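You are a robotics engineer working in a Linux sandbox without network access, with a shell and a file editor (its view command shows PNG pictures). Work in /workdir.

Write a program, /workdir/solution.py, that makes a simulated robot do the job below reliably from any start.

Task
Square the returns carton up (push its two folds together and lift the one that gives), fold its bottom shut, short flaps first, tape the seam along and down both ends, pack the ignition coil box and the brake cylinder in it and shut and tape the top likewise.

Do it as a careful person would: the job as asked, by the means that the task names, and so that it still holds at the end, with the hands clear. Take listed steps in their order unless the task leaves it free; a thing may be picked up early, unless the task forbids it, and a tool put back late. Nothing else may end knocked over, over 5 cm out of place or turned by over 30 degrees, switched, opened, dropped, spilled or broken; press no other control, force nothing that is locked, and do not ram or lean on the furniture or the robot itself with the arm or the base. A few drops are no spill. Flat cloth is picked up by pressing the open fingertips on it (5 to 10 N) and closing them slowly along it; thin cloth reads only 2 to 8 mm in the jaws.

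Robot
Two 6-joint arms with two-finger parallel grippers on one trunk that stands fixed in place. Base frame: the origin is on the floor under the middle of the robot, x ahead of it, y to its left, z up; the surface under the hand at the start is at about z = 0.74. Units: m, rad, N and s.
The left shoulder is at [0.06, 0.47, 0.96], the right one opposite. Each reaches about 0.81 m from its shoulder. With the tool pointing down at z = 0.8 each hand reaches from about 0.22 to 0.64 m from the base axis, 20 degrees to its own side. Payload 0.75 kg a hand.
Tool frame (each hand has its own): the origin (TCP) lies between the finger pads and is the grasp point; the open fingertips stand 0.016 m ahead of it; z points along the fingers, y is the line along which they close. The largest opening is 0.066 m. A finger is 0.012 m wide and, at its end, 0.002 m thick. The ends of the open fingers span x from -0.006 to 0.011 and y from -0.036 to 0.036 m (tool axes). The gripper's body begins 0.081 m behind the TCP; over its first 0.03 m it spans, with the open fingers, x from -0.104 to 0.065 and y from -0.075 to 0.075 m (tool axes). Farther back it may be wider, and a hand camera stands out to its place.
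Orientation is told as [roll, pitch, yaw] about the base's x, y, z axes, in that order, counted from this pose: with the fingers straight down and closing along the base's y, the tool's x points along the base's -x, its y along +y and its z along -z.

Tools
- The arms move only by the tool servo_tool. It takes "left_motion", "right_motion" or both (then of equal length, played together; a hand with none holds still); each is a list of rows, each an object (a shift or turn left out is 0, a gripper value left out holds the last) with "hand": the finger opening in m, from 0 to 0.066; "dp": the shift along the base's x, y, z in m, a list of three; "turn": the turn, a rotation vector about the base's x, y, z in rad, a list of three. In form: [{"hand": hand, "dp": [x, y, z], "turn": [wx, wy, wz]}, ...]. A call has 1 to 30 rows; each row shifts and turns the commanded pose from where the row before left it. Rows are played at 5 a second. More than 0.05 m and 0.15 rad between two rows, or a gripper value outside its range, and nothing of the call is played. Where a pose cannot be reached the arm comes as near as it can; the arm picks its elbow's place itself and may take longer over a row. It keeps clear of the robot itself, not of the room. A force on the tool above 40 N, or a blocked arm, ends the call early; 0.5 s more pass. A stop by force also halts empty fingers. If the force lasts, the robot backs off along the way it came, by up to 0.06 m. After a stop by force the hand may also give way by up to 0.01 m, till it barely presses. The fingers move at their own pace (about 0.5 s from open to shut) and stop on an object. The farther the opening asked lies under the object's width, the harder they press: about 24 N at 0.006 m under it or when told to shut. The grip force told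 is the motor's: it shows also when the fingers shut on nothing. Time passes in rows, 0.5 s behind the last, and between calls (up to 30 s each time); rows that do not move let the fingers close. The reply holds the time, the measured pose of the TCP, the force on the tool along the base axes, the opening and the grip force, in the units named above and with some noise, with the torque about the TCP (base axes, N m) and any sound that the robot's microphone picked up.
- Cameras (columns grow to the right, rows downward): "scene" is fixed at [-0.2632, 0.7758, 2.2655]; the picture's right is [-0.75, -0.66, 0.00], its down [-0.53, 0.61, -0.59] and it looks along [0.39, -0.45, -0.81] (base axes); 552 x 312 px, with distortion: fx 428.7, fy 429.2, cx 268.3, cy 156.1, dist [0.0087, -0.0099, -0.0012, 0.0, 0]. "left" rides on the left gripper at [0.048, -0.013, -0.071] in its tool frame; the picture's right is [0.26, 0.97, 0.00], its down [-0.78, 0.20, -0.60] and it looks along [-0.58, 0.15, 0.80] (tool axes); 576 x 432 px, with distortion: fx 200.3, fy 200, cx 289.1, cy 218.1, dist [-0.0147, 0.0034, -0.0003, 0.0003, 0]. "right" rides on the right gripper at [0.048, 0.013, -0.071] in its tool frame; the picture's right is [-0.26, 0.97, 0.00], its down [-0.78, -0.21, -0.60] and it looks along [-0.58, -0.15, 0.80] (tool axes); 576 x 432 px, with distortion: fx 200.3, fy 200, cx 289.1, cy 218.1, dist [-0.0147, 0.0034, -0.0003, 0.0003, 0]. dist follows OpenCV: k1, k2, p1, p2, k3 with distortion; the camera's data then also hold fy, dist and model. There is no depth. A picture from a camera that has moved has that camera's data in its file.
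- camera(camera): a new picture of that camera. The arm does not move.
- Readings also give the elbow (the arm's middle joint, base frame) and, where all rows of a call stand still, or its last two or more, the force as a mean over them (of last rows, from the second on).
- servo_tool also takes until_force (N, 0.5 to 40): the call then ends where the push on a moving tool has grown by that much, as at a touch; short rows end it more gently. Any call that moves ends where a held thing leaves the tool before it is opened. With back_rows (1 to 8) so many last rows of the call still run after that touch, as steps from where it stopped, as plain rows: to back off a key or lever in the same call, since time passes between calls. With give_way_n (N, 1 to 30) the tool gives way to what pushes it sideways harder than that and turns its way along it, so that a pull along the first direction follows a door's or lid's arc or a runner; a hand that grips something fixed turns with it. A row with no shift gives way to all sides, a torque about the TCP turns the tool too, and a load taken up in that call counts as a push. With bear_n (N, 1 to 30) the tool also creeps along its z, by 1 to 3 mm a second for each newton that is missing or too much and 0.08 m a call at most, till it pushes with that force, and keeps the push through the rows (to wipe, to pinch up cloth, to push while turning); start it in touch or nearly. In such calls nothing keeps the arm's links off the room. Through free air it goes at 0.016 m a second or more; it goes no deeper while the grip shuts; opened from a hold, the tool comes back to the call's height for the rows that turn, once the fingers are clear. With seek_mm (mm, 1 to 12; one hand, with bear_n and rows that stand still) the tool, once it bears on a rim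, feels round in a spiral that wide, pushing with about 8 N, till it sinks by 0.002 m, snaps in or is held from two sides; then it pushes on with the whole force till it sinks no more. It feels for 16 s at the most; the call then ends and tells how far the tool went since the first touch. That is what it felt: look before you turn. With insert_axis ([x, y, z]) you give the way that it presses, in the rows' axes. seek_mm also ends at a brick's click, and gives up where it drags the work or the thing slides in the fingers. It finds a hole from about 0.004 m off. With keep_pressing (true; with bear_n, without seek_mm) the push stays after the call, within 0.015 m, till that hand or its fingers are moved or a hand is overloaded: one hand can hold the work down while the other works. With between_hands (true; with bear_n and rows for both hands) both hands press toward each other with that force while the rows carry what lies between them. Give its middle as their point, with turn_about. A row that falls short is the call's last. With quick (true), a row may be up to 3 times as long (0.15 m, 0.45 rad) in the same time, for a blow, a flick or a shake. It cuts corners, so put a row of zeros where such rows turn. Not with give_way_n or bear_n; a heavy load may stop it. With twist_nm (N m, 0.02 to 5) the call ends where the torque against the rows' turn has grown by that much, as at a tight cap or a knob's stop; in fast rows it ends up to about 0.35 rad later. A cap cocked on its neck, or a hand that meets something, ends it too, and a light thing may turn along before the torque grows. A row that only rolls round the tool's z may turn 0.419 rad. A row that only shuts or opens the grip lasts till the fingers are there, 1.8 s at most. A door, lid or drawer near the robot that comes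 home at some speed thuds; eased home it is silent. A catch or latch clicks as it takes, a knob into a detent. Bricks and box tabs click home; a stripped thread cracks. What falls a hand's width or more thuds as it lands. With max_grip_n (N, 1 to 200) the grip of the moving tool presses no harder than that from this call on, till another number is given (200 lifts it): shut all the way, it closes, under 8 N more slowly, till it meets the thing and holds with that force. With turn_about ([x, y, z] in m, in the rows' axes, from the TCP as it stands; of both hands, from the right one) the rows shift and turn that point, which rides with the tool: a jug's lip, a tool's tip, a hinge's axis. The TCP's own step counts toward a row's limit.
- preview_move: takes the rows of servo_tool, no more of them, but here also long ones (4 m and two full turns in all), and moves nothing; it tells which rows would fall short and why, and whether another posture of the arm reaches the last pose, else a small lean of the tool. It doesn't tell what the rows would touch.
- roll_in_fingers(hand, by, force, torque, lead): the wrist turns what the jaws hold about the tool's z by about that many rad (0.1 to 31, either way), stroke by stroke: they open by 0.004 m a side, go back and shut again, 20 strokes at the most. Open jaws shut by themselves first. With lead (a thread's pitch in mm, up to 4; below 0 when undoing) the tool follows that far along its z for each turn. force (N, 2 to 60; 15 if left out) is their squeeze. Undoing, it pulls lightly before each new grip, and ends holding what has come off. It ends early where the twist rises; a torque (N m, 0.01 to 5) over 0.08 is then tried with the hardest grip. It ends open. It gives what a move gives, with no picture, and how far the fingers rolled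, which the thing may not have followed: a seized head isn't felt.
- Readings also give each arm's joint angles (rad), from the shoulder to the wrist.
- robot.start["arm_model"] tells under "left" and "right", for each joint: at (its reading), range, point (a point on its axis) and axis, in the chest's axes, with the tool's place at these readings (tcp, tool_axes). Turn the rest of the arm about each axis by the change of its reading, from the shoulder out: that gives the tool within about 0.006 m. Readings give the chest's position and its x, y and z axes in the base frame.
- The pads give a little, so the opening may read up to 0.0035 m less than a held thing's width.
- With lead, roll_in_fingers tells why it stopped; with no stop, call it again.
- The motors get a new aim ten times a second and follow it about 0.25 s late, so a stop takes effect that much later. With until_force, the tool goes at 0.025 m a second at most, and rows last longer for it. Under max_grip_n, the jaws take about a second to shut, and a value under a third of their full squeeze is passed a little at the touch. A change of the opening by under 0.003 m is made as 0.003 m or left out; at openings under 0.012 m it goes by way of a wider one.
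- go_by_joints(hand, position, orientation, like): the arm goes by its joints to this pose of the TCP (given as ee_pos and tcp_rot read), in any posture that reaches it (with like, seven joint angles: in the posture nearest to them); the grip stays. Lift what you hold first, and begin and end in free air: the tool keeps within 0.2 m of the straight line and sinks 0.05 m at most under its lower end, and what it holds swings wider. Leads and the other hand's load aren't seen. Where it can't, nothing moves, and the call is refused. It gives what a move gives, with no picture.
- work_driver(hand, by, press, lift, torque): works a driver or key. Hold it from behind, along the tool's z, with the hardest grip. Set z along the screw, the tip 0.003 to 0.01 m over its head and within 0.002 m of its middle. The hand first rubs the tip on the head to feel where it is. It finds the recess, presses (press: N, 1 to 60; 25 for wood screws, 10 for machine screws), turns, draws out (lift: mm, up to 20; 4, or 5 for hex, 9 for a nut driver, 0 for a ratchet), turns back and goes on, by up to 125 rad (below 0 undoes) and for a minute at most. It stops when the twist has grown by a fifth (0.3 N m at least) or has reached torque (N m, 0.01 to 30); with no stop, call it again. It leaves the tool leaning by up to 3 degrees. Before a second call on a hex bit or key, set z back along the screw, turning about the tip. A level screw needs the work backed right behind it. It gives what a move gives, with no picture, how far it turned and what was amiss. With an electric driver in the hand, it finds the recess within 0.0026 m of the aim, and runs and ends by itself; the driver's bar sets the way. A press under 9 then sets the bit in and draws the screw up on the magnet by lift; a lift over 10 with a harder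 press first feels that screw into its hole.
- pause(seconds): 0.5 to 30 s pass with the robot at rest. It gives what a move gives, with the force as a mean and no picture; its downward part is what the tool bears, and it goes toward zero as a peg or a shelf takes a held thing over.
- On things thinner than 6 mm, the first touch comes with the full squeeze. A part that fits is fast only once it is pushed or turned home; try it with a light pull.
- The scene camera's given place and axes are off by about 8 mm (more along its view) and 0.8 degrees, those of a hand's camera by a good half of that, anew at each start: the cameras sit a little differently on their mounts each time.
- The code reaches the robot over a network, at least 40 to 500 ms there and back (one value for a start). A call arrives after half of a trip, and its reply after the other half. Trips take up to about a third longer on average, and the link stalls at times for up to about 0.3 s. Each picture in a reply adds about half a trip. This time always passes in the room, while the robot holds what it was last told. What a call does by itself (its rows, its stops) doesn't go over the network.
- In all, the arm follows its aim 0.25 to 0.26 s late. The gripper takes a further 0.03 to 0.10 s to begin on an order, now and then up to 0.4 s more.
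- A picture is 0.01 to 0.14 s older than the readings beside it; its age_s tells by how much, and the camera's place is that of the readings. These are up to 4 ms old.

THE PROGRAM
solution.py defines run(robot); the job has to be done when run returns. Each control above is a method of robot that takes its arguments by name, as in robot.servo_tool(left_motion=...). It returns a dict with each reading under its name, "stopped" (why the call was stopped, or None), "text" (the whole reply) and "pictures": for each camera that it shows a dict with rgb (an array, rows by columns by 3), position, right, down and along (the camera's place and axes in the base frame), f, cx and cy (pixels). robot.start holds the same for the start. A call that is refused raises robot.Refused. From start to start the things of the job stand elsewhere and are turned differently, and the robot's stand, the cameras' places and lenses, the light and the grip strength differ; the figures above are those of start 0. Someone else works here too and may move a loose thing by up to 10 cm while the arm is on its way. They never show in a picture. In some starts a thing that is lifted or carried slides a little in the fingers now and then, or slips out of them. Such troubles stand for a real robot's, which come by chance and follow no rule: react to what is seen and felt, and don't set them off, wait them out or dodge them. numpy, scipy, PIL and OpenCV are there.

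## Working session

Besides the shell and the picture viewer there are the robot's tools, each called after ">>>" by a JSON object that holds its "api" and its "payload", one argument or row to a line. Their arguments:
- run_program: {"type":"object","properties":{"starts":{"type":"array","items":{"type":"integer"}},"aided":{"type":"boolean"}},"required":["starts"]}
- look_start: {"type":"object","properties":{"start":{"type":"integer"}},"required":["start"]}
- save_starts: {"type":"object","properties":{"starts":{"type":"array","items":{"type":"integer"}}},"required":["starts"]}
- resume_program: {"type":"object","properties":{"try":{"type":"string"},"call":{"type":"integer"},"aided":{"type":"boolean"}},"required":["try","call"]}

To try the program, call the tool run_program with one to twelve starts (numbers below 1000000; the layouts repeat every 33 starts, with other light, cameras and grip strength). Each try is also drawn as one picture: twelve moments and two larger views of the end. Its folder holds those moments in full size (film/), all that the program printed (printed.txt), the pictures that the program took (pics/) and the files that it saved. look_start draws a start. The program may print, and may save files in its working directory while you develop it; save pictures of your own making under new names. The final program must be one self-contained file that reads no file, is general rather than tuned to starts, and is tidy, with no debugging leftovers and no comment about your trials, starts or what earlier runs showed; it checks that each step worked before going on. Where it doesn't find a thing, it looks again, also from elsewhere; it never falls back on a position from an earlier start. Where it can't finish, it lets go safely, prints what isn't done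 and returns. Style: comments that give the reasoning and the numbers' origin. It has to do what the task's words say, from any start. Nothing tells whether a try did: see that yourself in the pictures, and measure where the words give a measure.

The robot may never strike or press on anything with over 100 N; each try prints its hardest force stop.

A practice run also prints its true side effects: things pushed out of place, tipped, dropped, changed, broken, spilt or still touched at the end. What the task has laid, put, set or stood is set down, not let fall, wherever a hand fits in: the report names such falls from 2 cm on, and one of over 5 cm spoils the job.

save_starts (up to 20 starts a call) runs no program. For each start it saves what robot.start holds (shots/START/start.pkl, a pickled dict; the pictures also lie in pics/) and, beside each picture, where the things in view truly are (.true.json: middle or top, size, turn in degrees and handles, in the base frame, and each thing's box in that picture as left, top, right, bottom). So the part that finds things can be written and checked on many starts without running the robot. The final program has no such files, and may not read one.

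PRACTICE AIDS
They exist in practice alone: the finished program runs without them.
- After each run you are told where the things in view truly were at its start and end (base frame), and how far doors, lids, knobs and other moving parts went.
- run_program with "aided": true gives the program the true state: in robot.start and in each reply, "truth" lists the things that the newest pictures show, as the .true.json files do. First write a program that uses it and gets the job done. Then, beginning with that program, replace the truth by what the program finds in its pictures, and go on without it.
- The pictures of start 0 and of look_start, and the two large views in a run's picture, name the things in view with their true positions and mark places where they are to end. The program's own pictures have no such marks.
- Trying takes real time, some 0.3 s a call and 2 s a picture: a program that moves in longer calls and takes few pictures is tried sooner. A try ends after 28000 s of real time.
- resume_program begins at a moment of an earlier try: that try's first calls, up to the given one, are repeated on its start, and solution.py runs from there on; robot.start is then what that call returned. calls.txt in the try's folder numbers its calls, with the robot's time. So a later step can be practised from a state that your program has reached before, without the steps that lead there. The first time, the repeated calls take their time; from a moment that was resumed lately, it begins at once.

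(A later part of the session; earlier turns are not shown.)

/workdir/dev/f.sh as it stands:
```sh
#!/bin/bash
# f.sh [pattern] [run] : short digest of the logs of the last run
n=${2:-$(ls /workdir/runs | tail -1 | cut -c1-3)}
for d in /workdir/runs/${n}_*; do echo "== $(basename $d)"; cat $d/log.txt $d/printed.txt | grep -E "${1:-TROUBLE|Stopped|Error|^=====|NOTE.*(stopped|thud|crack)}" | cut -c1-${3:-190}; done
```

>>> {"api": "run_program", "payload": {
  "starts": [15,16,5,7,18,19,20,21,22,24,25,26],
  "aided": true
}}

```text
start 15: the program ran to its end; ended at 2019 s after 793 calls; force stops 0; side effects: none; picture: runs/098_start15/film.png
truly, at the start (base frame, m): ignition coil box middle [0.721, 0.23, 0.767], turned -3.0 degrees; returns carton inside top [0.394, -0.266, 0.828], turned -88.0 degrees; brake cylinder middle [0.304, 0.088, 0.763], turned -58.0 degrees; returns carton left bottom flap middle [0.347, -0.233, 0.749], turned to 0.0 degrees (shut 90.0, open 0.0); returns carton front bottom flap middle [0.345, -0.268, 0.742], turned to 0.0 degrees (shut 90.0, open 0.0); returns carton left wall middle [0.437, -0.229, 0.749], turned to 2.0 degrees (shut 90.0, open 0.0); returns carton back bottom flap middle [0.351, -0.438, 0.752], turned to 0.0 degrees (shut 90.0, open 0.0); returns carton left top flap middle [0.527, -0.226, 0.749], turned to 0.0 degrees (shut 90.0, open 0.0); returns carton front top flap middle [0.532, -0.261, 0.742], turned to 0.0 degrees (shut 90.0, open 0.0); returns carton back wall middle [0.445, -0.434, 0.752], turned to 178.0 degrees (shut 90.0, open 0.0); returns carton right bottom flap middle [0.357, -0.473, 0.745], turned to -0.0 degrees (shut 90.0, open 0.0); returns carton right wall middle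 [0.446, -0.47, 0.745], turned to 2.0 degrees (shut 90.0, open 0.0); returns carton back top flap middle [0.539, -0.431, 0.752], turned to 0.0 degrees (shut 90.0, open 0.0); carton leaflet middle [0.755, -0.288, 0.873], turned -73.0 degrees
truly, at the end (base frame, m): returns carton middle [0.445, -0.176, 0.792], turned -85.0 degrees; returns carton right top flap middle [0.366, -0.263, 0.834], turned to 96.5 degrees (shut 90.0, open 0.0); returns carton right wall middle [0.37, -0.305, 0.792], turned to 89.6 degrees (shut 90.0, open 0.0); returns carton back top flap middle [0.315, -0.189, 0.843], turned to 90.6 degrees (shut 90.0, open 0.0); returns carton front top flap middle [0.402, -0.18, 0.843], turned to 90.4 degrees (shut 90.0, open 0.0); returns carton back wall middle [0.272, -0.193, 0.792], turned to 90.4 degrees (shut 90.0, open 0.0); returns carton left top flap middle [0.351, -0.106, 0.835], turned to 95.3 degrees (shut 90.0, open 0.0)
truly, parts that move: returns carton left bottom flap turns from 90 (shut) to 0 (open) degrees: 0 at the start, 0 to 156.1 on the way, 89.7 at the end; returns carton front bottom flap turns from 90 (shut) to 0 (open) degrees: 0 at the start, 0 to 90.6 on the way, 90 at the end; returns carton left wall turns from 90 (shut) to 0 (open) degrees: 2 at the start, 2 to 135 on the way, 89.6 at the end; returns carton back bottom flap turns from 90 (shut) to 0 (open) degrees: 0 at the start, 0 to 90.6 on the way, 90 at the end; returns carton left top flap turns from 90 (shut) to 0 (open) degrees: 0 at the start, 0 to 154.4 on the way, 95.3 at the end; returns carton front top flap turns from 90 (shut) to 0 (open) degrees: 0 at the start, -46.3 to 90.7 on the way, 90.4 at the end; returns carton back wall turns from 90 (shut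) to 0 (open) degrees: 178 at the start, 45 to 178 on the way, 90.4 at the end; returns carton right bottom flap turns from 90 (shut) to 0 (open) degrees: -0 at the start, -0 to 157.8 on the way, 89.7 at the end

start 16: the program ran to its end; ended at 2063 s after 996 calls; force stops 7, the hardest at 57 N; side effects: none; picture: runs/098_start16/film.png
truly, at the start (base frame, m): returns carton middle [0.256, -0.053, 0.742], turned -85.0 degrees; ignition coil box middle [0.55, 0.165, 0.767], turned -19.0 degrees; returns carton inside top [0.211, -0.057, 0.828], turned -85.0 degrees; brake cylinder middle [0.437, 0.29, 0.763], turned 60.0 degrees; returns carton back top flap middle [0.365, -0.213, 0.752], turned to 0.0 degrees (shut 90.0, open 0.0); returns carton front top flap middle [0.349, -0.044, 0.742], turned to 0.0 degrees (shut 90.0, open 0.0); returns carton back wall middle [0.272, -0.222, 0.752], turned to 178.0 degrees (shut 90.0, open 0.0); carton leaflet middle [0.566, -0.284, 0.873], turned -97.0 degrees; returns carton left top flap middle [0.342, -0.009, 0.749], turned to 0.0 degrees (shut 90.0, open 0.0); returns carton left wall middle [0.252, -0.018, 0.749], turned to 2.0 degrees (shut 90.0, open 0.0); returns carton back bottom flap middle [0.178, -0.231, 0.752], turned to 0.0 degrees (shut 90.0, open 0.0); returns carton left bottom flap middle [0.163, -0.026, 0.749], turned to 0.0 degrees (shut 90.0, open 0.0)
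truly, at the end (base frame, m): returns carton middle [0.408, -0.194, 0.792], turned -81.0 degrees; ignition coil box middle [0.334, -0.191, 0.773], turned 9.0 degrees; returns carton right top flap middle [0.336, -0.285, 0.835], turned to 95.5 degrees (shut 90.0, open 0.0); returns carton front top flap middle [0.374, -0.199, 0.869], turned to 53.7 degrees (shut 90.0, open 0.0); returns carton right wall middle [0.342, -0.327, 0.792], turned to 90.6 degrees (shut 90.0, open 0.0); returns carton back top flap middle [0.271, -0.215, 0.869], turned to 53.4 degrees (shut 90.0, open 0.0); red tape gun middle [0.402, -0.47, 0.769], turned -109.0 degrees; carton leaflet middle [0.571, -0.284, 0.873], turned -96.0 degrees; returns carton right bottom flap middle [0.336, -0.284, 0.745], turned to 89.7 degrees (shut 90.0, open 0.0); returns carton back wall middle [0.236, -0.22, 0.792], turned to 89.4 degrees (shut 90.0, open 0.0); returns carton left top flap middle [0.309, -0.129, 0.836], turned to 94.7 degrees (shut 90.0, open 0.0)
truly, parts that move: returns carton back top flap turns from 90 (shut) to 0 (open) degrees: 0 at the start, -39.2 to 90.5 on the way, 53.4 at the end; returns carton front top flap turns from 90 (shut) to 0 (open) degrees: 0 at the start, -43.9 to 90.9 on the way, 53.7 at the end; returns carton back wall turns from 90 (shut) to 0 (open) degrees: 178 at the start, 45 to 178 on the way, 89.4 at the end; returns carton left top flap turns from 90 (shut) to 0 (open) degrees: 0 at the start, 0 to 156 on the way, 94.7 at the end; returns carton left wall turns from 90 (shut) to 0 (open) degrees: 2 at the start, 2 to 135 on the way, 90.6 at the end; returns carton back bottom flap turns from 90 (shut) to 0 (open) degrees: 0 at the start, -0.1 to 90.7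 on the way, 90 at the end; returns carton left bottom flap turns from 90 (shut) to 0 (open) degrees: 0 at the start, 0 to 161 on the way, 89.7 at the end; returns carton front bottom flap turns from 90 (shut) to 0 (open) degrees: 0 at the start, 0 to 90.7 on the way, 90 at the end
Stopped, since a move was cut short (stopped in row 1 (right hand): the force on the tool passed its limit at 40 N (the readings are from after the stop); the commanded pose is now the measured one). Not done: shutting and taping the top, putting the tape gun back

start 5: the program ran to its end; ended at 1452 s after 707 calls; force stops 8, the hardest at 40 N; side effects: returns cylinder is still touched; picture: runs/098_start5/film.png
truly, at the start (base frame, m): returns carton middle [0.324, -0.128, 0.742], turned -95.0 degrees; ignition coil box middle [0.553, 0.152, 0.767], turned -76.0 degrees; returns carton inside top [0.28, -0.124, 0.828], turned -95.0 degrees; brake cylinder middle [0.297, 0.09, 0.763], turned -83.0 degrees; returns carton left wall middle [0.327, -0.093, 0.749], turned to 2.0 degrees (shut 90.0, open 0.0); returns carton front top flap middle [0.418, -0.136, 0.742], turned to 0.0 degrees (shut 90.0, open 0.0); returns carton back top flap middle [0.403, -0.306, 0.752], turned to 0.0 degrees (shut 90.0, open 0.0); returns carton left top flap middle [0.417, -0.101, 0.749], turned to 0.0 degrees (shut 90.0, open 0.0); returns carton back wall middle [0.309, -0.297, 0.752], turned to 178.0 degrees (shut 90.0, open 0.0); returns carton left bottom flap middle [0.238, -0.085, 0.749], turned to 0.0 degrees (shut 90.0, open 0.0); returns carton right top flap middle [0.396, -0.34, 0.745], turned to -0.0 degrees (shut 90.0, open 0.0); returns carton right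 wall middle [0.306, -0.333, 0.745], turned to 2.0 degrees (shut 90.0, open 0.0); returns carton front bottom flap middle [0.231, -0.12, 0.742], turned to 0.0 degrees (shut 90.0, open 0.0); returns carton back bottom flap middle [0.216, -0.289, 0.752], turned to 0.0 degrees (shut 90.0, open 0.0); returns carton right bottom flap middle [0.217, -0.324, 0.745], turned to -0.0 degrees (shut 90.0, open 0.0); carton leaflet middle [0.695, -0.247, 0.873], turned -90.0 degrees
truly, at the end (base frame, m): returns carton middle [0.433, -0.001, 0.792], turned -90.0 degrees; ignition coil box middle [0.553, 0.152, 0.767], turned -76.0 degrees; brake cylinder middle [0.628, 0.198, 0.826], turned 4.0 degrees; returns carton front top flap middle [0.451, -0.002, 0.882], turned to -25.0 degrees (shut 90.0, open 0.0); returns carton left top flap middle [0.346, 0.121, 0.882], turned to 0.0 degrees (shut 90.0, open 0.0); returns carton left wall middle [0.346, 0.121, 0.792], turned to 89.9 degrees (shut 90.0, open 0.0); returns carton left bottom flap middle [0.346, 0.078, 0.748], turned to 93.3 degrees (shut 90.0, open 0.0); returns carton right top flap middle [0.345, -0.123, 0.882], turned to -0.0 degrees (shut 90.0, open 0.0); returns carton right wall middle [0.345, -0.123, 0.792], turned to 89.9 degrees (shut 90.0, open 0.0); returns carton back wall middle [0.259, -0.001, 0.792], turned to 90.1 degrees (shut 90.0, open 0.0); returns carton back top flap middle [0.243, -0.001, 0.883], turned to -21.0 degrees (shut 90.0, open 0.0)
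truly, parts that move: returns carton left wall turns from 90 (shut) to 0 (open) degrees: 2 at the start, 2 to 135 on the way, 89.9 at the end; returns carton front top flap turns from 90 (shut) to 0 (open) degrees: 0 at the start, -45.9 to 2 on the way, -25 at the end; returns carton back top flap turns from 90 (shut) to 0 (open) degrees: 0 at the start, -39.5 to 2 on the way, -21 at the end; returns carton left top flap turns from 90 (shut) to 0 (open) degrees: 0 at the start, 0 to 0 on the way, 0 at the end; returns carton back wall turns from 90 (shut) to 0 (open) degrees: 178 at the start, 45 to 178 on the way, 90.1 at the end; returns carton left bottom flap turns from 90 (shut) to 0 (open) degrees: 0 at the start, 0 to 159.7 on the way, 93.3 at the end; returns carton right top flap turns from 90 (shut) to 0 (open) degrees: -0 at the start, -0 to -0 on the way, -0 at the end; returns carton right wall turns from 90 (shut) to 0 (open) degrees: 2 at the start, 2 to 135 on the way, 89.9 at the end
Stopped, since the left hand is not free. Not done: packing the brake cylinder, packing the ignition coil box, shutting and taping the top, putting the tape gun back

start 7: the program ran to its end; ended at 1687 s after 753 calls; force stops 0; side effects: none; picture: runs/098_start7/film.png
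truly, at the start (base frame, m): ignition coil box middle [0.473, 0.193, 0.767], turned -48.0 degrees; returns carton inside top [0.354, -0.112, 0.828], turned -108.0 degrees; brake cylinder middle [0.341, 0.281, 0.763], turned -71.0 degrees; returns carton left bottom flap middle [0.322, -0.065, 0.749], turned to 0.0 degrees (shut 90.0, open 0.0); returns carton front bottom flap middle [0.307, -0.097, 0.742], turned to 0.0 degrees (shut 90.0, open 0.0); returns carton left wall middle [0.407, -0.092, 0.749], turned to 2.0 degrees (shut 90.0, open 0.0); returns carton back bottom flap middle [0.255, -0.258, 0.752], turned to 0.0 degrees (shut 90.0, open 0.0); returns carton back wall middle [0.344, -0.287, 0.752], turned to 178.0 degrees (shut 90.0, open 0.0); returns carton left top flap middle [0.493, -0.12, 0.749], turned to 0.0 degrees (shut 90.0, open 0.0); returns carton front top flap middle [0.486, -0.155, 0.742], turned to 0.0 degrees (shut 90.0, open 0.0); returns carton back top flap middle [0.434, -0.316, 0.752], turned to 0.0 degrees (shut 90.0, open 0.0)
truly, at the end (base frame, m): returns carton middle [0.445, -0.173, 0.792], turned -82.0 degrees; returns carton right top flap middle [0.369, -0.263, 0.835], turned to 96.1 degrees (shut 90.0, open 0.0); returns carton right wall middle [0.375, -0.305, 0.792], turned to 89.9 degrees (shut 90.0, open 0.0); returns carton back top flap middle [0.316, -0.191, 0.843], turned to 90.6 degrees (shut 90.0, open 0.0); returns carton front top flap middle [0.402, -0.179, 0.843], turned to 90.5 degrees (shut 90.0, open 0.0); returns carton back wall middle [0.273, -0.196, 0.792], turned to 90.1 degrees (shut 90.0, open 0.0); returns carton left top flap middle [0.348, -0.106, 0.834], turned to 96.7 degrees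 (shut 90.0, open 0.0)
truly, parts that move: returns carton left bottom flap turns from 90 (shut) to 0 (open) degrees: 0 at the start, 0 to 159.7 on the way, 89.7 at the end; returns carton front bottom flap turns from 90 (shut) to 0 (open) degrees: 0 at the start, 0 to 90.7 on the way, 90 at the end; returns carton left wall turns from 90 (shut) to 0 (open) degrees: 2 at the start, 2 to 135 on the way, 89.9 at the end; returns carton back bottom flap turns from 90 (shut) to 0 (open) degrees: 0 at the start, -0.1 to 90.7 on the way, 90 at the end; returns carton back wall turns from 90 (shut) to 0 (open) degrees: 178 at the start, 45 to 178 on the way, 90.1 at the end; returns carton left top flap turns from 90 (shut) to 0 (open) degrees: 0 at the start, 0 to 159.4 on the way, 96.7 at the end; returns carton front top flap turns from 90 (shut) to 0 (open) degrees: 0 at the start, -46.4 to 90.8 on the way, 90.5 at the end; returns carton back top flap turns from 90 (shut) to 0 (open) degrees: 0 at the start, -39.2 to 90.8 on the way, 90.6 at the end

start 18: the program ran to its end; ended at 1716 s after 769 calls; force stops 0; side effects: none; picture: runs/098_start18/film.png
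truly, at the start (base frame, m): ignition coil box middle [0.587, 0.282, 0.767], turned 99.0 degrees; returns carton inside top [0.423, -0.054, 0.828], turned -97.0 degrees; brake cylinder middle [0.418, 0.357, 0.763], turned -19.0 degrees; returns carton front bottom flap middle [0.374, -0.048, 0.742], turned to 0.0 degrees (shut 90.0, open 0.0); returns carton left bottom flap middle [0.381, -0.014, 0.749], turned to 0.0 degrees (shut 90.0, open 0.0); returns carton back bottom flap middle [0.354, -0.217, 0.752], turned to 0.0 degrees (shut 90.0, open 0.0); returns carton left wall middle [0.471, -0.024, 0.749], turned to 2.0 degrees (shut 90.0, open 0.0); returns carton back wall middle [0.447, -0.228, 0.752], turned to 178.0 degrees (shut 90.0, open 0.0); returns carton left top flap middle [0.56, -0.035, 0.749], turned to 0.0 degrees (shut 90.0, open 0.0); returns carton front top flap middle [0.56, -0.07, 0.742], turned to 0.0 degrees (shut 90.0, open 0.0); returns carton back top flap middle [0.541, -0.239, 0.752], turned to 0.0 degrees (shut 90.0, open 0.0); carton leaflet middle [0.734, -0.072, 0.873], turned -93.0 degrees
truly, at the end (base frame, m): returns carton middle [0.448, -0.172, 0.792], turned -86.0 degrees; returns carton right top flap middle [0.366, -0.26, 0.835], turned to 95.0 degrees (shut 90.0, open 0.0); returns carton right wall middle [0.37, -0.303, 0.792], turned to 87.7 degrees (shut 90.0, open 0.0); returns carton back top flap middle [0.318, -0.188, 0.843], turned to 90.4 degrees (shut 90.0, open 0.0); returns carton front top flap middle [0.405, -0.175, 0.843], turned to 90.3 degrees (shut 90.0, open 0.0); returns carton back wall middle [0.275, -0.191, 0.792], turned to 92.3 degrees (shut 90.0, open 0.0); returns carton left top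 flap middle [0.358, -0.102, 0.834], turned to 97.0 degrees (shut 90.0, open 0.0)
truly, parts that move: returns carton front bottom flap turns from 90 (shut) to 0 (open) degrees: 0 at the start, 0 to 90.6 on the way, 90 at the end; returns carton left bottom flap turns from 90 (shut) to 0 (open) degrees: 0 at the start, 0 to 158.3 on the way, 89.7 at the end; returns carton back bottom flap turns from 90 (shut) to 0 (open) degrees: 0 at the start, -0.2 to 90.6 on the way, 90 at the end; returns carton left wall turns from 90 (shut) to 0 (open) degrees: 2 at the start, 2 to 135 on the way, 87.7 at the end; returns carton back wall turns from 90 (shut) to 0 (open) degrees: 178 at the start, 45 to 178 on the way, 92.3 at the end; returns carton left top flap turns from 90 (shut) to 0 (open) degrees: 0 at the start, 0 to 160.1 on the way, 97 at the end; returns carton front top flap turns from 90 (shut) to 0 (open) degrees: 0 at the start, -41.9 to 90.4 on the way, 90.3 at the end; returns carton back top flap turns from 90 (shut) to 0 (open) degrees: 0 at the start, -40.2 to 90.4 on the way, 90.4 at the end

start 19: the program ran to its end; ended at 1784 s after 762 calls; force stops 0; side effects: none; picture: runs/098_start19/film.png
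truly, at the start (base frame, m): returns carton middle [0.302, -0.115, 0.742], turned -90.0 degrees; ignition coil box middle [0.446, 0.272, 0.767], turned 111.0 degrees; returns carton inside top [0.257, -0.115, 0.828], turned -90.0 degrees; brake cylinder middle [0.289, 0.209, 0.763], turned -92.0 degrees; returns carton left wall middle [0.302, -0.08, 0.749], turned to 2.0 degrees (shut 90.0, open 0.0); returns carton left top flap middle [0.392, -0.08, 0.749], turned to 0.0 degrees (shut 90.0, open 0.0); returns carton front top flap middle [0.396, -0.115, 0.742], turned to 0.0 degrees (shut 90.0, open 0.0); returns carton left bottom flap middle [0.212, -0.08, 0.749], turned to 0.0 degrees (shut 90.0, open 0.0); returns carton front bottom flap middle [0.208, -0.115, 0.742], turned to 0.0 degrees (shut 90.0, open 0.0); returns carton back wall middle [0.302, -0.285, 0.752], turned to 178.0 degrees (shut 90.0, open 0.0); returns carton back top flap middle [0.396, -0.285, 0.752], turned to 0.0 degrees (shut 90.0, open 0.0); returns carton back bottom flap middle [0.208, -0.285, 0.752], turned to 0.0 degrees (shut 90.0, open 0.0); carton leaflet middle [0.632, -0.2, 0.873], turned -90.0 degrees
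truly, at the end (base frame, m): returns carton middle [0.445, -0.174, 0.792], turned -86.0 degrees; returns carton right top flap middle [0.363, -0.263, 0.838], turned to 91.8 degrees (shut 90.0, open 0.0); returns carton right wall middle [0.368, -0.306, 0.792], turned to 87.7 degrees (shut 90.0, open 0.0); returns carton back top flap middle [0.315, -0.191, 0.843], turned to 90.3 degrees (shut 90.0, open 0.0); returns carton front top flap middle [0.402, -0.178, 0.843], turned to 90.2 degrees (shut 90.0, open 0.0); returns carton back wall middle [0.272, -0.194, 0.792], turned to 92.3 degrees (shut 90.0, open 0.0); returns carton left top flap middle [0.354, -0.106, 0.837], turned to 93.5 degrees (shut 90.0, open 0.0); carton leaflet middle [0.632, -0.2, 0.873], turned -90.0 degrees
truly, parts that move: returns carton left wall turns from 90 (shut) to 0 (open) degrees: 2 at the start, 2 to 135 on the way, 87.7 at the end; returns carton left top flap turns from 90 (shut) to 0 (open) degrees: 0 at the start, 0 to 154 on the way, 93.5 at the end; returns carton front top flap turns from 90 (shut) to 0 (open) degrees: 0 at the start, -46.7 to 90.4 on the way, 90.2 at the end; returns carton left bottom flap turns from 90 (shut) to 0 (open) degrees: 0 at the start, 0 to 159.2 on the way, 89.7 at the end; returns carton front bottom flap turns from 90 (shut) to 0 (open) degrees: 0 at the start, 0 to 90.4 on the way, 90 at the end; returns carton back wall turns from 90 (shut) to 0 (open) degrees: 178 at the start, 45 to 178 on the way, 92.3 at the end; returns carton back top flap turns from 90 (shut) to 0 (open) degrees: 0 at the start, -38.7 to 90.3 on the way, 90.3 at the end; returns carton back bottom flap turns from 90 (shut) to 0 (open) degrees: 0 at the start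, -0.3 to 90.4 on the way, 90 at the end

start 20: the program ran to its end; ended at 1818 s after 749 calls; force stops 0; side effects: none; picture: runs/098_start20/film.png
truly, at the start (base frame, m): returns carton middle [0.359, -0.067, 0.742], turned -90.0 degrees; ignition coil box middle [0.491, 0.191, 0.767], turned 36.0 degrees; returns carton inside top [0.315, -0.067, 0.828], turned -90.0 degrees; brake cylinder middle [0.324, 0.199, 0.763], turned 8.0 degrees; returns carton back wall middle [0.359, -0.237, 0.752], turned to 178.0 degrees (shut 90.0, open 0.0); returns carton left wall middle [0.359, -0.032, 0.749], turned to 2.0 degrees (shut 90.0, open 0.0); returns carton front bottom flap middle [0.265, -0.066, 0.742], turned to 0.0 degrees (shut 90.0, open 0.0); returns carton back bottom flap middle [0.265, -0.236, 0.752], turned to 0.0 degrees (shut 90.0, open 0.0); returns carton left bottom flap middle [0.269, -0.031, 0.749], turned to 0.0 degrees (shut 90.0, open 0.0); returns carton front top flap middle [0.453, -0.067, 0.742], turned to 0.0 degrees (shut 90.0, open 0.0); returns carton back top flap middle [0.452, -0.237, 0.752], turned to 0.0 degrees (shut 90.0, open 0.0); returns carton left top flap middle [0.449, -0.032, 0.749], turned to 0.0 degrees (shut 90.0, open 0.0); carton leaflet middle [0.694, -0.216, 0.873], turned -105.0 degrees
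truly, at the end (base frame, m): returns carton middle [0.466, -0.156, 0.792], turned -81.0 degrees; returns carton right top flap middle [0.392, -0.248, 0.834], turned to 96.3 degrees (shut 90.0, open 0.0); returns carton right wall middle [0.399, -0.29, 0.792], turned to 89.6 degrees (shut 90.0, open 0.0); returns carton back top flap middle [0.337, -0.177, 0.843], turned to 90.6 degrees (shut 90.0, open 0.0); returns carton front top flap middle [0.423, -0.163, 0.843], turned to 90.5 degrees (shut 90.0, open 0.0); returns carton back wall middle [0.294, -0.184, 0.792], turned to 90.4 degrees (shut 90.0, open 0.0); red tape gun middle [0.44, -0.632, 0.769], turned -10.0 degrees; returns carton left top flap middle [0.368, -0.092, 0.835], turned to 95.7 degrees (shut 90.0, open 0.0)
truly, parts that move: returns carton back wall turns from 90 (shut) to 0 (open) degrees: 178 at the start, 45 to 178 on the way, 90.4 at the end; returns carton left wall turns from 90 (shut) to 0 (open) degrees: 2 at the start, 2 to 135 on the way, 89.6 at the end; returns carton front bottom flap turns from 90 (shut) to 0 (open) degrees: 0 at the start, 0 to 90.7 on the way, 90 at the end; returns carton back bottom flap turns from 90 (shut) to 0 (open) degrees: 0 at the start, -0.1 to 90.7 on the way, 90 at the end; returns carton left bottom flap turns from 90 (shut) to 0 (open) degrees: 0 at the start, 0 to 159.7 on the way, 89.7 at the end; returns carton front top flap turns from 90 (shut) to 0 (open) degrees: 0 at the start, -46.5 to 90.8 on the way, 90.5 at the end; returns carton back top flap turns from 90 (shut) to 0 (open) degrees: 0 at the start, -39.4 to 90.9 on the way, 90.6 at the end; returns carton left top flap turns from 90 (shut) to 0 (open) degrees: 0 at the start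, 0 to 157 on the way, 95.7 at the end

start 21: the program ran to its end; ended at 2174 s after 843 calls; force stops 1, the hardest at 40 N; side effects: none; picture: runs/098_start21/film.png
truly, at the start (base frame, m): returns carton middle [0.347, -0.184, 0.742], turned -66.0 degrees; ignition coil box middle [0.503, 0.188, 0.767], turned 6.0 degrees; returns carton inside top [0.307, -0.202, 0.828], turned -66.0 degrees; brake cylinder middle [0.459, 0.087, 0.763], turned 145.0 degrees; returns carton back wall middle [0.416, -0.34, 0.752], turned to 178.0 degrees (shut 90.0, open 0.0); returns carton back bottom flap middle [0.33, -0.377, 0.752], turned to 0.0 degrees (shut 90.0, open 0.0); returns carton back top flap middle [0.502, -0.302, 0.752], turned to 0.0 degrees (shut 90.0, open 0.0); returns carton front bottom flap middle [0.261, -0.222, 0.742], turned to 0.0 degrees (shut 90.0, open 0.0); returns carton left wall middle [0.333, -0.152, 0.749], turned to 2.0 degrees (shut 90.0, open 0.0); returns carton left bottom flap middle [0.251, -0.188, 0.749], turned to 0.0 degrees (shut 90.0, open 0.0); returns carton left top flap middle [0.416, -0.116, 0.749], turned to 0.0 degrees (shut 90.0, open 0.0); returns carton front top flap middle [0.433, -0.146, 0.742], turned to 0.0 degrees (shut 90.0, open 0.0); carton leaflet middle [0.656, -0.17, 0.873], turned -83.0 degrees
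truly, at the end (base frame, m): returns carton middle [0.45, -0.168, 0.792], turned -86.0 degrees; returns carton right top flap middle [0.368, -0.256, 0.835], turned to 95.2 degrees (shut 90.0, open 0.0); returns carton right wall middle [0.372, -0.299, 0.792], turned to 87.7 degrees (shut 90.0, open 0.0); returns carton back top flap middle [0.32, -0.184, 0.843], turned to 90.4 degrees (shut 90.0, open 0.0); returns carton front top flap middle [0.407, -0.171, 0.843], turned to 90.3 degrees (shut 90.0, open 0.0); returns carton back wall middle [0.277, -0.187, 0.792], turned to 92.3 degrees (shut 90.0, open 0.0); returns carton left top flap middle [0.359, -0.099, 0.834], turned to 96.5 degrees (shut 90.0, open 0.0)
truly, parts that move: returns carton back wall turns from 90 (shut) to 0 (open) degrees: 178 at the start, 45 to 178 on the way, 92.3 at the end; returns carton back bottom flap turns from 90 (shut) to 0 (open) degrees: 0 at the start, -0.2 to 90.6 on the way, 90 at the end; returns carton back top flap turns from 90 (shut) to 0 (open) degrees: 0 at the start, -40.7 to 90.4 on the way, 90.4 at the end; returns carton front bottom flap turns from 90 (shut) to 0 (open) degrees: 0 at the start, 0 to 90.6 on the way, 90 at the end; returns carton left wall turns from 90 (shut) to 0 (open) degrees: 2 at the start, 2 to 135 on the way, 87.7 at the end; returns carton left bottom flap turns from 90 (shut) to 0 (open) degrees: 0 at the start, 0 to 157.1 on the way, 89.7 at the end; returns carton left top flap turns from 90 (shut) to 0 (open) degrees: 0 at the start, 0 to 158.9 on the way, 96.5 at the end; returns carton front top flap turns from 90 (shut) to 0 (open) degrees: 0 at the start, -43.4 to 90.4 on the way, 90.3 at the end

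start 22: the program ran to its end; ended at 1787 s after 717 calls; force stops 0; side effects: none; picture: runs/098_start22/film.png
truly, at the start (base frame, m): returns carton middle [0.402, -0.115, 0.742], turned -90.0 degrees; ignition coil box middle [0.633, 0.23, 0.767], turned -58.0 degrees; returns carton inside top [0.357, -0.115, 0.828], turned -90.0 degrees; brake cylinder middle [0.454, 0.282, 0.763], turned -35.0 degrees; returns carton left bottom flap middle [0.312, -0.08, 0.749], turned to 0.0 degrees (shut 90.0, open 0.0); returns carton front bottom flap middle [0.308, -0.115, 0.742], turned to 0.0 degrees (shut 90.0, open 0.0); returns carton left wall middle [0.402, -0.08, 0.749], turned to 2.0 degrees (shut 90.0, open 0.0); returns carton back bottom flap middle [0.308, -0.285, 0.752], turned to 0.0 degrees (shut 90.0, open 0.0); returns carton back wall middle [0.402, -0.285, 0.752], turned to 178.0 degrees (shut 90.0, open 0.0); returns carton left top flap middle [0.492, -0.08, 0.749], turned to 0.0 degrees (shut 90.0, open 0.0); returns carton front top flap middle [0.496, -0.115, 0.742], turned to 0.0 degrees (shut 90.0, open 0.0); returns carton back top flap middle [0.496, -0.285, 0.752], turned to 0.0 degrees (shut 90.0, open 0.0)
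truly, at the end (base frame, m): returns carton middle [0.464, -0.17, 0.792], turned -81.0 degrees; returns carton right top flap middle [0.391, -0.261, 0.837], turned to 93.4 degrees (shut 90.0, open 0.0); returns carton right wall middle [0.398, -0.303, 0.792], turned to 90.5 degrees (shut 90.0, open 0.0); returns carton back top flap middle [0.335, -0.189, 0.843], turned to 90.5 degrees (shut 90.0, open 0.0); returns carton front top flap middle [0.421, -0.177, 0.843], turned to 90.3 degrees (shut 90.0, open 0.0); returns carton back wall middle [0.292, -0.196, 0.792], turned to 89.5 degrees (shut 90.0, open 0.0); returns carton left top flap middle [0.365, -0.105, 0.835], turned to 95.0 degrees (shut 90.0, open 0.0)
truly, parts that move: returns carton left bottom flap turns from 90 (shut) to 0 (open) degrees: 0 at the start, 0 to 159.3 on the way, 89.7 at the end; returns carton front bottom flap turns from 90 (shut) to 0 (open) degrees: 0 at the start, 0 to 90.7 on the way, 90 at the end; returns carton left wall turns from 90 (shut) to 0 (open) degrees: 2 at the start, 2 to 135 on the way, 90.5 at the end; returns carton back bottom flap turns from 90 (shut) to 0 (open) degrees: 0 at the start, 0 to 90.7 on the way, 90 at the end; returns carton back wall turns from 90 (shut) to 0 (open) degrees: 178 at the start, 45 to 178 on the way, 89.5 at the end; returns carton left top flap turns from 90 (shut) to 0 (open) degrees: 0 at the start, 0 to 155.8 on the way, 95 at the end; returns carton front top flap turns from 90 (shut) to 0 (open) degrees: 0 at the start, -46.7 to 90.5 on the way, 90.3 at the end; returns carton back top flap turns from 90 (shut) to 0 (open) degrees: 0 at the start, -42.8 to 90.6 on the way, 90.5 at the end

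start 24: the program ran to its end; ended at 1639 s after 749 calls; force stops 0; side effects: none; picture: runs/098_start24/film.png
truly, at the start (base frame, m): returns carton middle [0.343, 0.031, 0.742], turned -94.0 degrees; ignition coil box middle [0.335, 0.405, 0.767], turned -166.0 degrees; returns carton inside top [0.298, 0.034, 0.828], turned -94.0 degrees; brake cylinder middle [0.309, 0.289, 0.763], turned 114.0 degrees; returns carton left wall middle [0.345, 0.066, 0.749], turned to 2.0 degrees (shut 90.0, open 0.0); returns carton front top flap middle [0.436, 0.025, 0.742], turned to 0.0 degrees (shut 90.0, open 0.0); returns carton left top flap middle [0.435, 0.06, 0.749], turned to 0.0 degrees (shut 90.0, open 0.0); returns carton back wall middle [0.331, -0.139, 0.752], turned to 178.0 degrees (shut 90.0, open 0.0); returns carton left bottom flap middle [0.255, 0.072, 0.749], turned to 0.0 degrees (shut 90.0, open 0.0); returns carton front bottom flap middle [0.249, 0.037, 0.742], turned to 0.0 degrees (shut 90.0, open 0.0); returns carton back top flap middle [0.425, -0.145, 0.752], turned to 0.0 degrees (shut 90.0, open 0.0); returns carton back bottom flap middle [0.238, -0.132, 0.752], turned to 0.0 degrees (shut 90.0, open 0.0); carton leaflet middle [0.659, 0.013, 0.873], turned -101.0 degrees
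truly, at the end (base frame, m): returns carton middle [0.435, -0.178, 0.792], turned -85.0 degrees; returns carton right top flap middle [0.355, -0.265, 0.836], turned to 94.1 degrees (shut 90.0, open 0.0); returns carton right wall middle [0.359, -0.308, 0.792], turned to 89.4 degrees (shut 90.0, open 0.0); returns carton back top flap middle [0.305, -0.191, 0.843], turned to 90.5 degrees (shut 90.0, open 0.0); returns carton front top flap middle [0.392, -0.182, 0.843], turned to 90.4 degrees (shut 90.0, open 0.0); returns carton back wall middle [0.262, -0.195, 0.792], turned to 90.6 degrees (shut 90.0, open 0.0); returns carton left top flap middle [0.342, -0.108, 0.836], turned to 93.9 degrees (shut 90.0, open 0.0)
truly, parts that move: returns carton left wall turns from 90 (shut) to 0 (open) degrees: 2 at the start, 2 to 135 on the way, 89.4 at the end; returns carton front top flap turns from 90 (shut) to 0 (open) degrees: 0 at the start, -47.5 to 90.5 on the way, 90.4 at the end; returns carton left top flap turns from 90 (shut) to 0 (open) degrees: 0 at the start, 0 to 154.4 on the way, 93.9 at the end; returns carton back wall turns from 90 (shut) to 0 (open) degrees: 178 at the start, 45 to 178 on the way, 90.6 at the end; returns carton left bottom flap turns from 90 (shut) to 0 (open) degrees: 0 at the start, 0 to 156 on the way, 89.7 at the end; returns carton front bottom flap turns from 90 (shut) to 0 (open) degrees: 0 at the start, 0 to 90.5 on the way, 90 at the end; returns carton back top flap turns from 90 (shut) to 0 (open) degrees: 0 at the start, -39.3 to 90.6 on the way, 90.5 at the end; returns carton back bottom flap turns from 90 (shut) to 0 (open) degrees: 0 at the start, 0 to 90.5 on the way, 90 at the end

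start 25: the program ran to its end; ended at 1463 s after 585 calls; force stops 1, the hardest at 40 N; side effects: returns front bottom is still touched; picture: runs/098_start25/film.png
truly, at the start (base frame, m): ignition coil box middle [0.547, 0.209, 0.767], turned -125.0 degrees; returns carton inside top [0.35, -0.109, 0.828], turned -99.0 degrees; brake cylinder middle [0.448, 0.141, 0.763], turned -77.0 degrees; returns carton left bottom flap middle [0.31, -0.067, 0.749], turned to 0.0 degrees (shut 90.0, open 0.0); returns carton front bottom flap middle [0.301, -0.101, 0.742], turned to 0.0 degrees (shut 90.0, open 0.0); returns carton left wall middle [0.399, -0.081, 0.749], turned to 2.0 degrees (shut 90.0, open 0.0); returns carton back bottom flap middle [0.275, -0.269, 0.752], turned to 0.0 degrees (shut 90.0, open 0.0); returns carton back wall middle [0.368, -0.284, 0.752], turned to 178.0 degrees (shut 90.0, open 0.0); returns carton left top flap middle [0.488, -0.095, 0.749], turned to 0.0 degrees (shut 90.0, open 0.0); returns carton front top flap middle [0.487, -0.13, 0.742], turned to 0.0 degrees (shut 90.0, open 0.0); returns carton back top flap middle [0.461, -0.298, 0.752], turned to 0.0 degrees (shut 90.0, open 0.0); carton leaflet middle [0.671, -0.309, 0.873], turned -101.0 degrees
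truly, at the end (base frame, m): returns carton middle [0.231, 0.143, 0.853], turned 18.0 degrees; ignition coil box middle [0.602, 0.293, 0.767], turned -126.0 degrees; brake cylinder middle [0.408, 0.156, 0.763], turned 81.0 degrees; returns carton front top flap middle [0.277, 0.176, 0.925], turned to -22.9 degrees (shut 90.0, open 0.0); returns carton right top flap middle [0.403, 0.108, 0.852], turned to -0.1 degrees (shut 90.0, open 0.0); returns carton left top flap middle [0.208, 0.044, 1.003], turned to -14.3 degrees (shut 90.0, open 0.0); carton leaflet middle [0.671, -0.309, 0.873], turned -101.0 degrees; returns carton back top flap middle [0.343, -0.018, 0.925], turned to -19.6 degrees (shut 90.0, open 0.0)
truly, parts that move: returns carton left bottom flap turns from 90 (shut) to 0 (open) degrees: 0 at the start, 0 to 159.3 on the way, 93 at the end; returns carton front bottom flap turns from 90 (shut) to 0 (open) degrees: 0 at the start, 0 to 90.6 on the way, 90.1 at the end; returns carton left wall turns from 90 (shut) to 0 (open) degrees: 2 at the start, 2 to 135 on the way, 89.3 at the end; returns carton back bottom flap turns from 90 (shut) to 0 (open) degrees: 0 at the start, 0 to 90.6 on the way, 90 at the end; returns carton back wall turns from 90 (shut) to 0 (open) degrees: 178 at the start, 45 to 178 on the way, 90.7 at the end; returns carton left top flap turns from 90 (shut) to 0 (open) degrees: 0 at the start, -14.4 to 10.3 on the way, -14.3 at the end; returns carton front top flap turns from 90 (shut) to 0 (open) degrees: 0 at the start, -48 to 2.1 on the way, -22.9 at the end; returns carton back top flap turns from 90 (shut) to 0 (open) degrees: 0 at the start, -38.1 to 2.5 on the way, -19.6 at the end
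Stopped, since the carton is not found. Not done: packing the brake cylinder, packing the ignition coil box, shutting and taping the top, putting the tape gun back

start 26: the program ran to its end; ended at 2044 s after 844 calls; force stops 0; side effects: none; picture: runs/098_start26/film.png
truly, at the start (base frame, m): ignition coil box middle [0.389, 0.264, 0.767], turned 1.0 degrees; returns carton inside top [0.257, -0.215, 0.828], turned -90.0 degrees; brake cylinder middle [0.586, 0.155, 0.763], turned 92.0 degrees; returns carton back top flap middle [0.396, -0.385, 0.752], turned to 0.0 degrees (shut 90.0, open 0.0); returns carton front top flap middle [0.396, -0.215, 0.742], turned to 0.0 degrees (shut 90.0, open 0.0); returns carton left top flap middle [0.392, -0.18, 0.749], turned to 0.0 degrees (shut 90.0, open 0.0); carton leaflet middle [0.632, -0.3, 0.873], turned -90.0 degrees; returns carton back wall middle [0.302, -0.385, 0.752], turned to 178.0 degrees (shut 90.0, open 0.0); returns carton right top flap middle [0.392, -0.42, 0.745], turned to -0.0 degrees (shut 90.0, open 0.0); returns carton left wall middle [0.302, -0.18, 0.749], turned to 2.0 degrees (shut 90.0, open 0.0); returns carton right wall middle [0.302, -0.42, 0.745], turned to 2.0 degrees (shut 90.0, open 0.0); returns carton back bottom flap middle [0.208, -0.385, 0.752], turned to 0.0 degrees (shut 90.0, open 0.0); returns carton left bottom flap middle [0.212, -0.18, 0.749], turned to 0.0 degrees (shut 90.0, open 0.0)
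truly, at the end (base frame, m): returns carton middle [0.442, -0.17, 0.792], turned -85.0 degrees; returns carton right top flap middle [0.362, -0.259, 0.837], turned to 92.4 degrees (shut 90.0, open 0.0); returns carton right wall middle [0.367, -0.302, 0.792], turned to 88.8 degrees (shut 90.0, open 0.0); returns carton back top flap middle [0.312, -0.186, 0.843], turned to 90.4 degrees (shut 90.0, open 0.0); returns carton front top flap middle [0.399, -0.175, 0.843], turned to 90.4 degrees (shut 90.0, open 0.0); returns carton back wall middle [0.269, -0.19, 0.792], turned to 91.2 degrees (shut 90.0, open 0.0); carton leaflet middle [0.632, -0.3, 0.873], turned -90.0 degrees; returns carton left top flap middle [0.349, -0.102, 0.835], turned to 95.3 degrees (shut 90.0, open 0.0)
truly, parts that move: returns carton back top flap turns from 90 (shut) to 0 (open) degrees: 0 at the start, -38 to 90.4 on the way, 90.4 at the end; returns carton front top flap turns from 90 (shut) to 0 (open) degrees: 0 at the start, -46.6 to 90.5 on the way, 90.4 at the end; returns carton left top flap turns from 90 (shut) to 0 (open) degrees: 0 at the start, 0 to 157.4 on the way, 95.3 at the end; returns carton back wall turns from 90 (shut) to 0 (open) degrees: 178 at the start, 45 to 178 on the way, 91.2 at the end; returns carton right top flap turns from 90 (shut) to 0 (open) degrees: -0 at the start, -0 to 151.1 on the way, 92.4 at the end; returns carton left wall turns from 90 (shut) to 0 (open) degrees: 2 at the start, 2 to 135 on the way, 88.8 at the end; returns carton right wall turns from 90 (shut) to 0 (open) degrees: 2 at the start, 2 to 135 on the way, 88.8 at the end; returns carton back bottom flap turns from 90 (shut) to 0 (open) degrees: 0 at the start, 0 to 90.6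 on the way, 90 at the end
```

```bash
cd /workdir
dev/f.sh 'TROUBLE|Stopped|Error|NOTE.*(stopped|thud|crack|leant|struck)' 098 190
```

```text
== 098_start15
== 098_start16
!! TROUBLE square_up the right hand cannot reach [0.35 0.08 0.88]
  NOTE #511 ['heard: thud', 'stopped in row 7 (right hand): the held thing left the tool'] w 0,0
!! TROUBLE return_gun a move was cut short (stopped in row 7 (right hand): the held thing left the tool; the commanded pose is now the measured one)
  NOTE #558 ['stopped in row 17 (right hand): the force on the tool passed its limit at 50 N'] w 0,50
!! TROUBLE return_gun a move was cut short (stopped in row 17 (right hand): the force on the tool passed its limit at 50 N (the readings are from after the stop); the commanded pose is now t
  NOTE #574 ['stopped in row 3 (right hand): the force on the tool passed its limit at 51 N'] w 0,50
!! TROUBLE return_gun a move was cut short (stopped in row 3 (right hand): the force on the tool passed its limit at 51 N (the readings are from after the stop); the commanded pose is now th
  NOTE #590 ['stopped in row 3 (right hand): the force on the tool passed its limit at 57 N'] w 0,50
!! TROUBLE return_gun a move was cut short (stopped in row 3 (right hand): the force on the tool passed its limit at 57 N (the readings are from after the stop); the commanded pose is now th
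  NOTE #606 ['stopped in row 4 (right hand): the force on the tool passed its limit at 50 N'] w 0,50
!! TROUBLE return_gun a move was cut short (stopped in row 4 (right hand): the force on the tool passed its limit at 50 N (the readings are from after the stop); the commanded pose is now th
  NOTE #750 ['stopped in row 7 (left hand): the held thing left the tool'] w 0,0
!! TROUBLE pack a move was cut short (stopped in row 7 (left hand): the held thing left the tool; the commanded pose is now the measured one)
  NOTE #954 ['stopped in row 1 (right hand): the force on the tool passed its limit at 40 N'] w 0,50
!! TROUBLE ready_gun a move was cut short (stopped in row 1 (right hand): the force on the tool passed its limit at 40 N (the readings are from after the stop); the commanded pose is now the
  NOTE #972 ['stopped in row 1 (right hand): the force on the tool passed its limit at 40 N'] w 0,50
!! TROUBLE ready_gun a move was cut short (stopped in row 1 (right hand): the force on the tool passed its limit at 40 N (the readings are from after the stop); the commanded pose is now the
  NOTE #990 ['stopped in row 1 (right hand): the force on the tool passed its limit at 40 N'] w 0,50
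!! TROUBLE ready_gun a move was cut short (stopped in row 1 (right hand): the force on the tool passed its limit at 40 N (the readings are from after the stop); the commanded pose is now the
Stopped, since a move was cut short (stopped in row 1 (right hand): the force on the tool passed its limit at 40 N (the readings are from after the stop); the commanded pose is now the measu
== 098_start18
  NOTE #644 ['stopped in row 5 (right hand): the held thing left the tool'] w 0,0
!! TROUBLE ready_gun a move was cut short (stopped in row 5 (right hand): the held thing left the tool; the commanded pose is now the measured one)
== 098_start19
== 098_start20
== 098_start21
!! TROUBLE pack the brake cylinder is not between the fingers
  NOTE #532 ['stopped in row 4 (left hand): the force on the tool passed its limit at 40 N'] w 31,0
!! TROUBLE pack a move was cut short (stopped in row 4 (left hand): the force on the tool passed its limit at 40 N (the readings are from after the stop); the commanded pose is now the measu
  NOTE #538 ['stopped in row 6 (left hand): the held thing left the tool'] w 12,0
!! TROUBLE pack the left hand is not free
== 098_start22
== 098_start24
== 098_start25
  NOTE #499 ['stopped in row 8 (left hand): the force on the tool passed its limit at 40 N'] w 0,0
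!! TROUBLE pack a move was cut short (stopped in row 8 (left hand): the force on the tool passed its limit at 40 N (the readings are from after the stop); the commanded pose is now the measu
!! TROUBLE pack the carton is not found
!! TROUBLE pack the carton is not found
!! TROUBLE pack the carton is not found
Stopped, since the carton is not found. Not done: packing the brake cylinder, packing the ignition coil box, shutting and taping the top, putting the tape gun back
== 098_start26
== 098_start5
  NOTE #467 ['stopped in row 9 (left hand): the force on the tool passed its limit at 40 N'] w 31,0
!! TROUBLE pack a move was cut short (stopped in row 9 (left hand): the force on the tool passed its limit at 40 N (the readings are from after the stop); the commanded pose is now the measu
  NOTE #511 ['stopped in row 4 (left hand): the force on the tool passed its limit at 40 N'] w 31,0
!! TROUBLE pack a move was cut short (stopped in row 4 (left hand): the force on the tool passed its limit at 40 N (the readings are from after the stop); the commanded pose is now the measu
  NOTE #556 ['stopped in row 4 (left hand): the force on the tool passed its limit at 40 N'] w 31,0
!! TROUBLE pack a move was cut short (stopped in row 4 (left hand): the force on the tool passed its limit at 40 N (the readings are from after the stop); the commanded pose is now the measu
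!! TROUBLE pack the brake cylinder is not between the fingers
  NOTE #629 ['stopped in row 4 (left hand): the held thing left the tool'] w 0,0
!! TROUBLE pack a move was cut short (stopped in row 4 (left hand): the held thing left the tool; the commanded pose is now the measured one)
  NOTE #659 ['stopped in row 4 (left hand): the held thing left the tool'] w 0,0
!! TROUBLE pack a move was cut short (stopped in row 4 (left hand): the held thing left the tool; the commanded pose is now the measured one)
  NOTE #691 ['stopped in row 5 (left hand): the force on the tool passed its limit at 40 N'] w 30,0
!! TROUBLE pack a move was cut short (stopped in row 5 (left hand): the force on the tool passed its limit at 40 N (the readings are from after the stop); the commanded pose is now the measu
  NOTE #694 ['stopped in row 7 (left hand): the force on the tool passed its limit at 40 N'] w 30,0
  NOTE #698 ['stopped in row 2 (left hand): the force on the tool passed its limit at 40 N'] w 30,0
!! TROUBLE pack the left hand is not free
  NOTE #706 ['stopped in row 6 (left hand): the force on the tool passed its limit at 40 N'] w 30,0
  NOTE #707 ['stopped in row 3 (left hand): the force on the tool passed its limit at 40 N'] w 30,0
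Stopped, since the left hand is not free. Not done: packing the brake cylinder, packing the ignition coil box, shutting and taping the top, putting the tape gun back
== 098_start7
```

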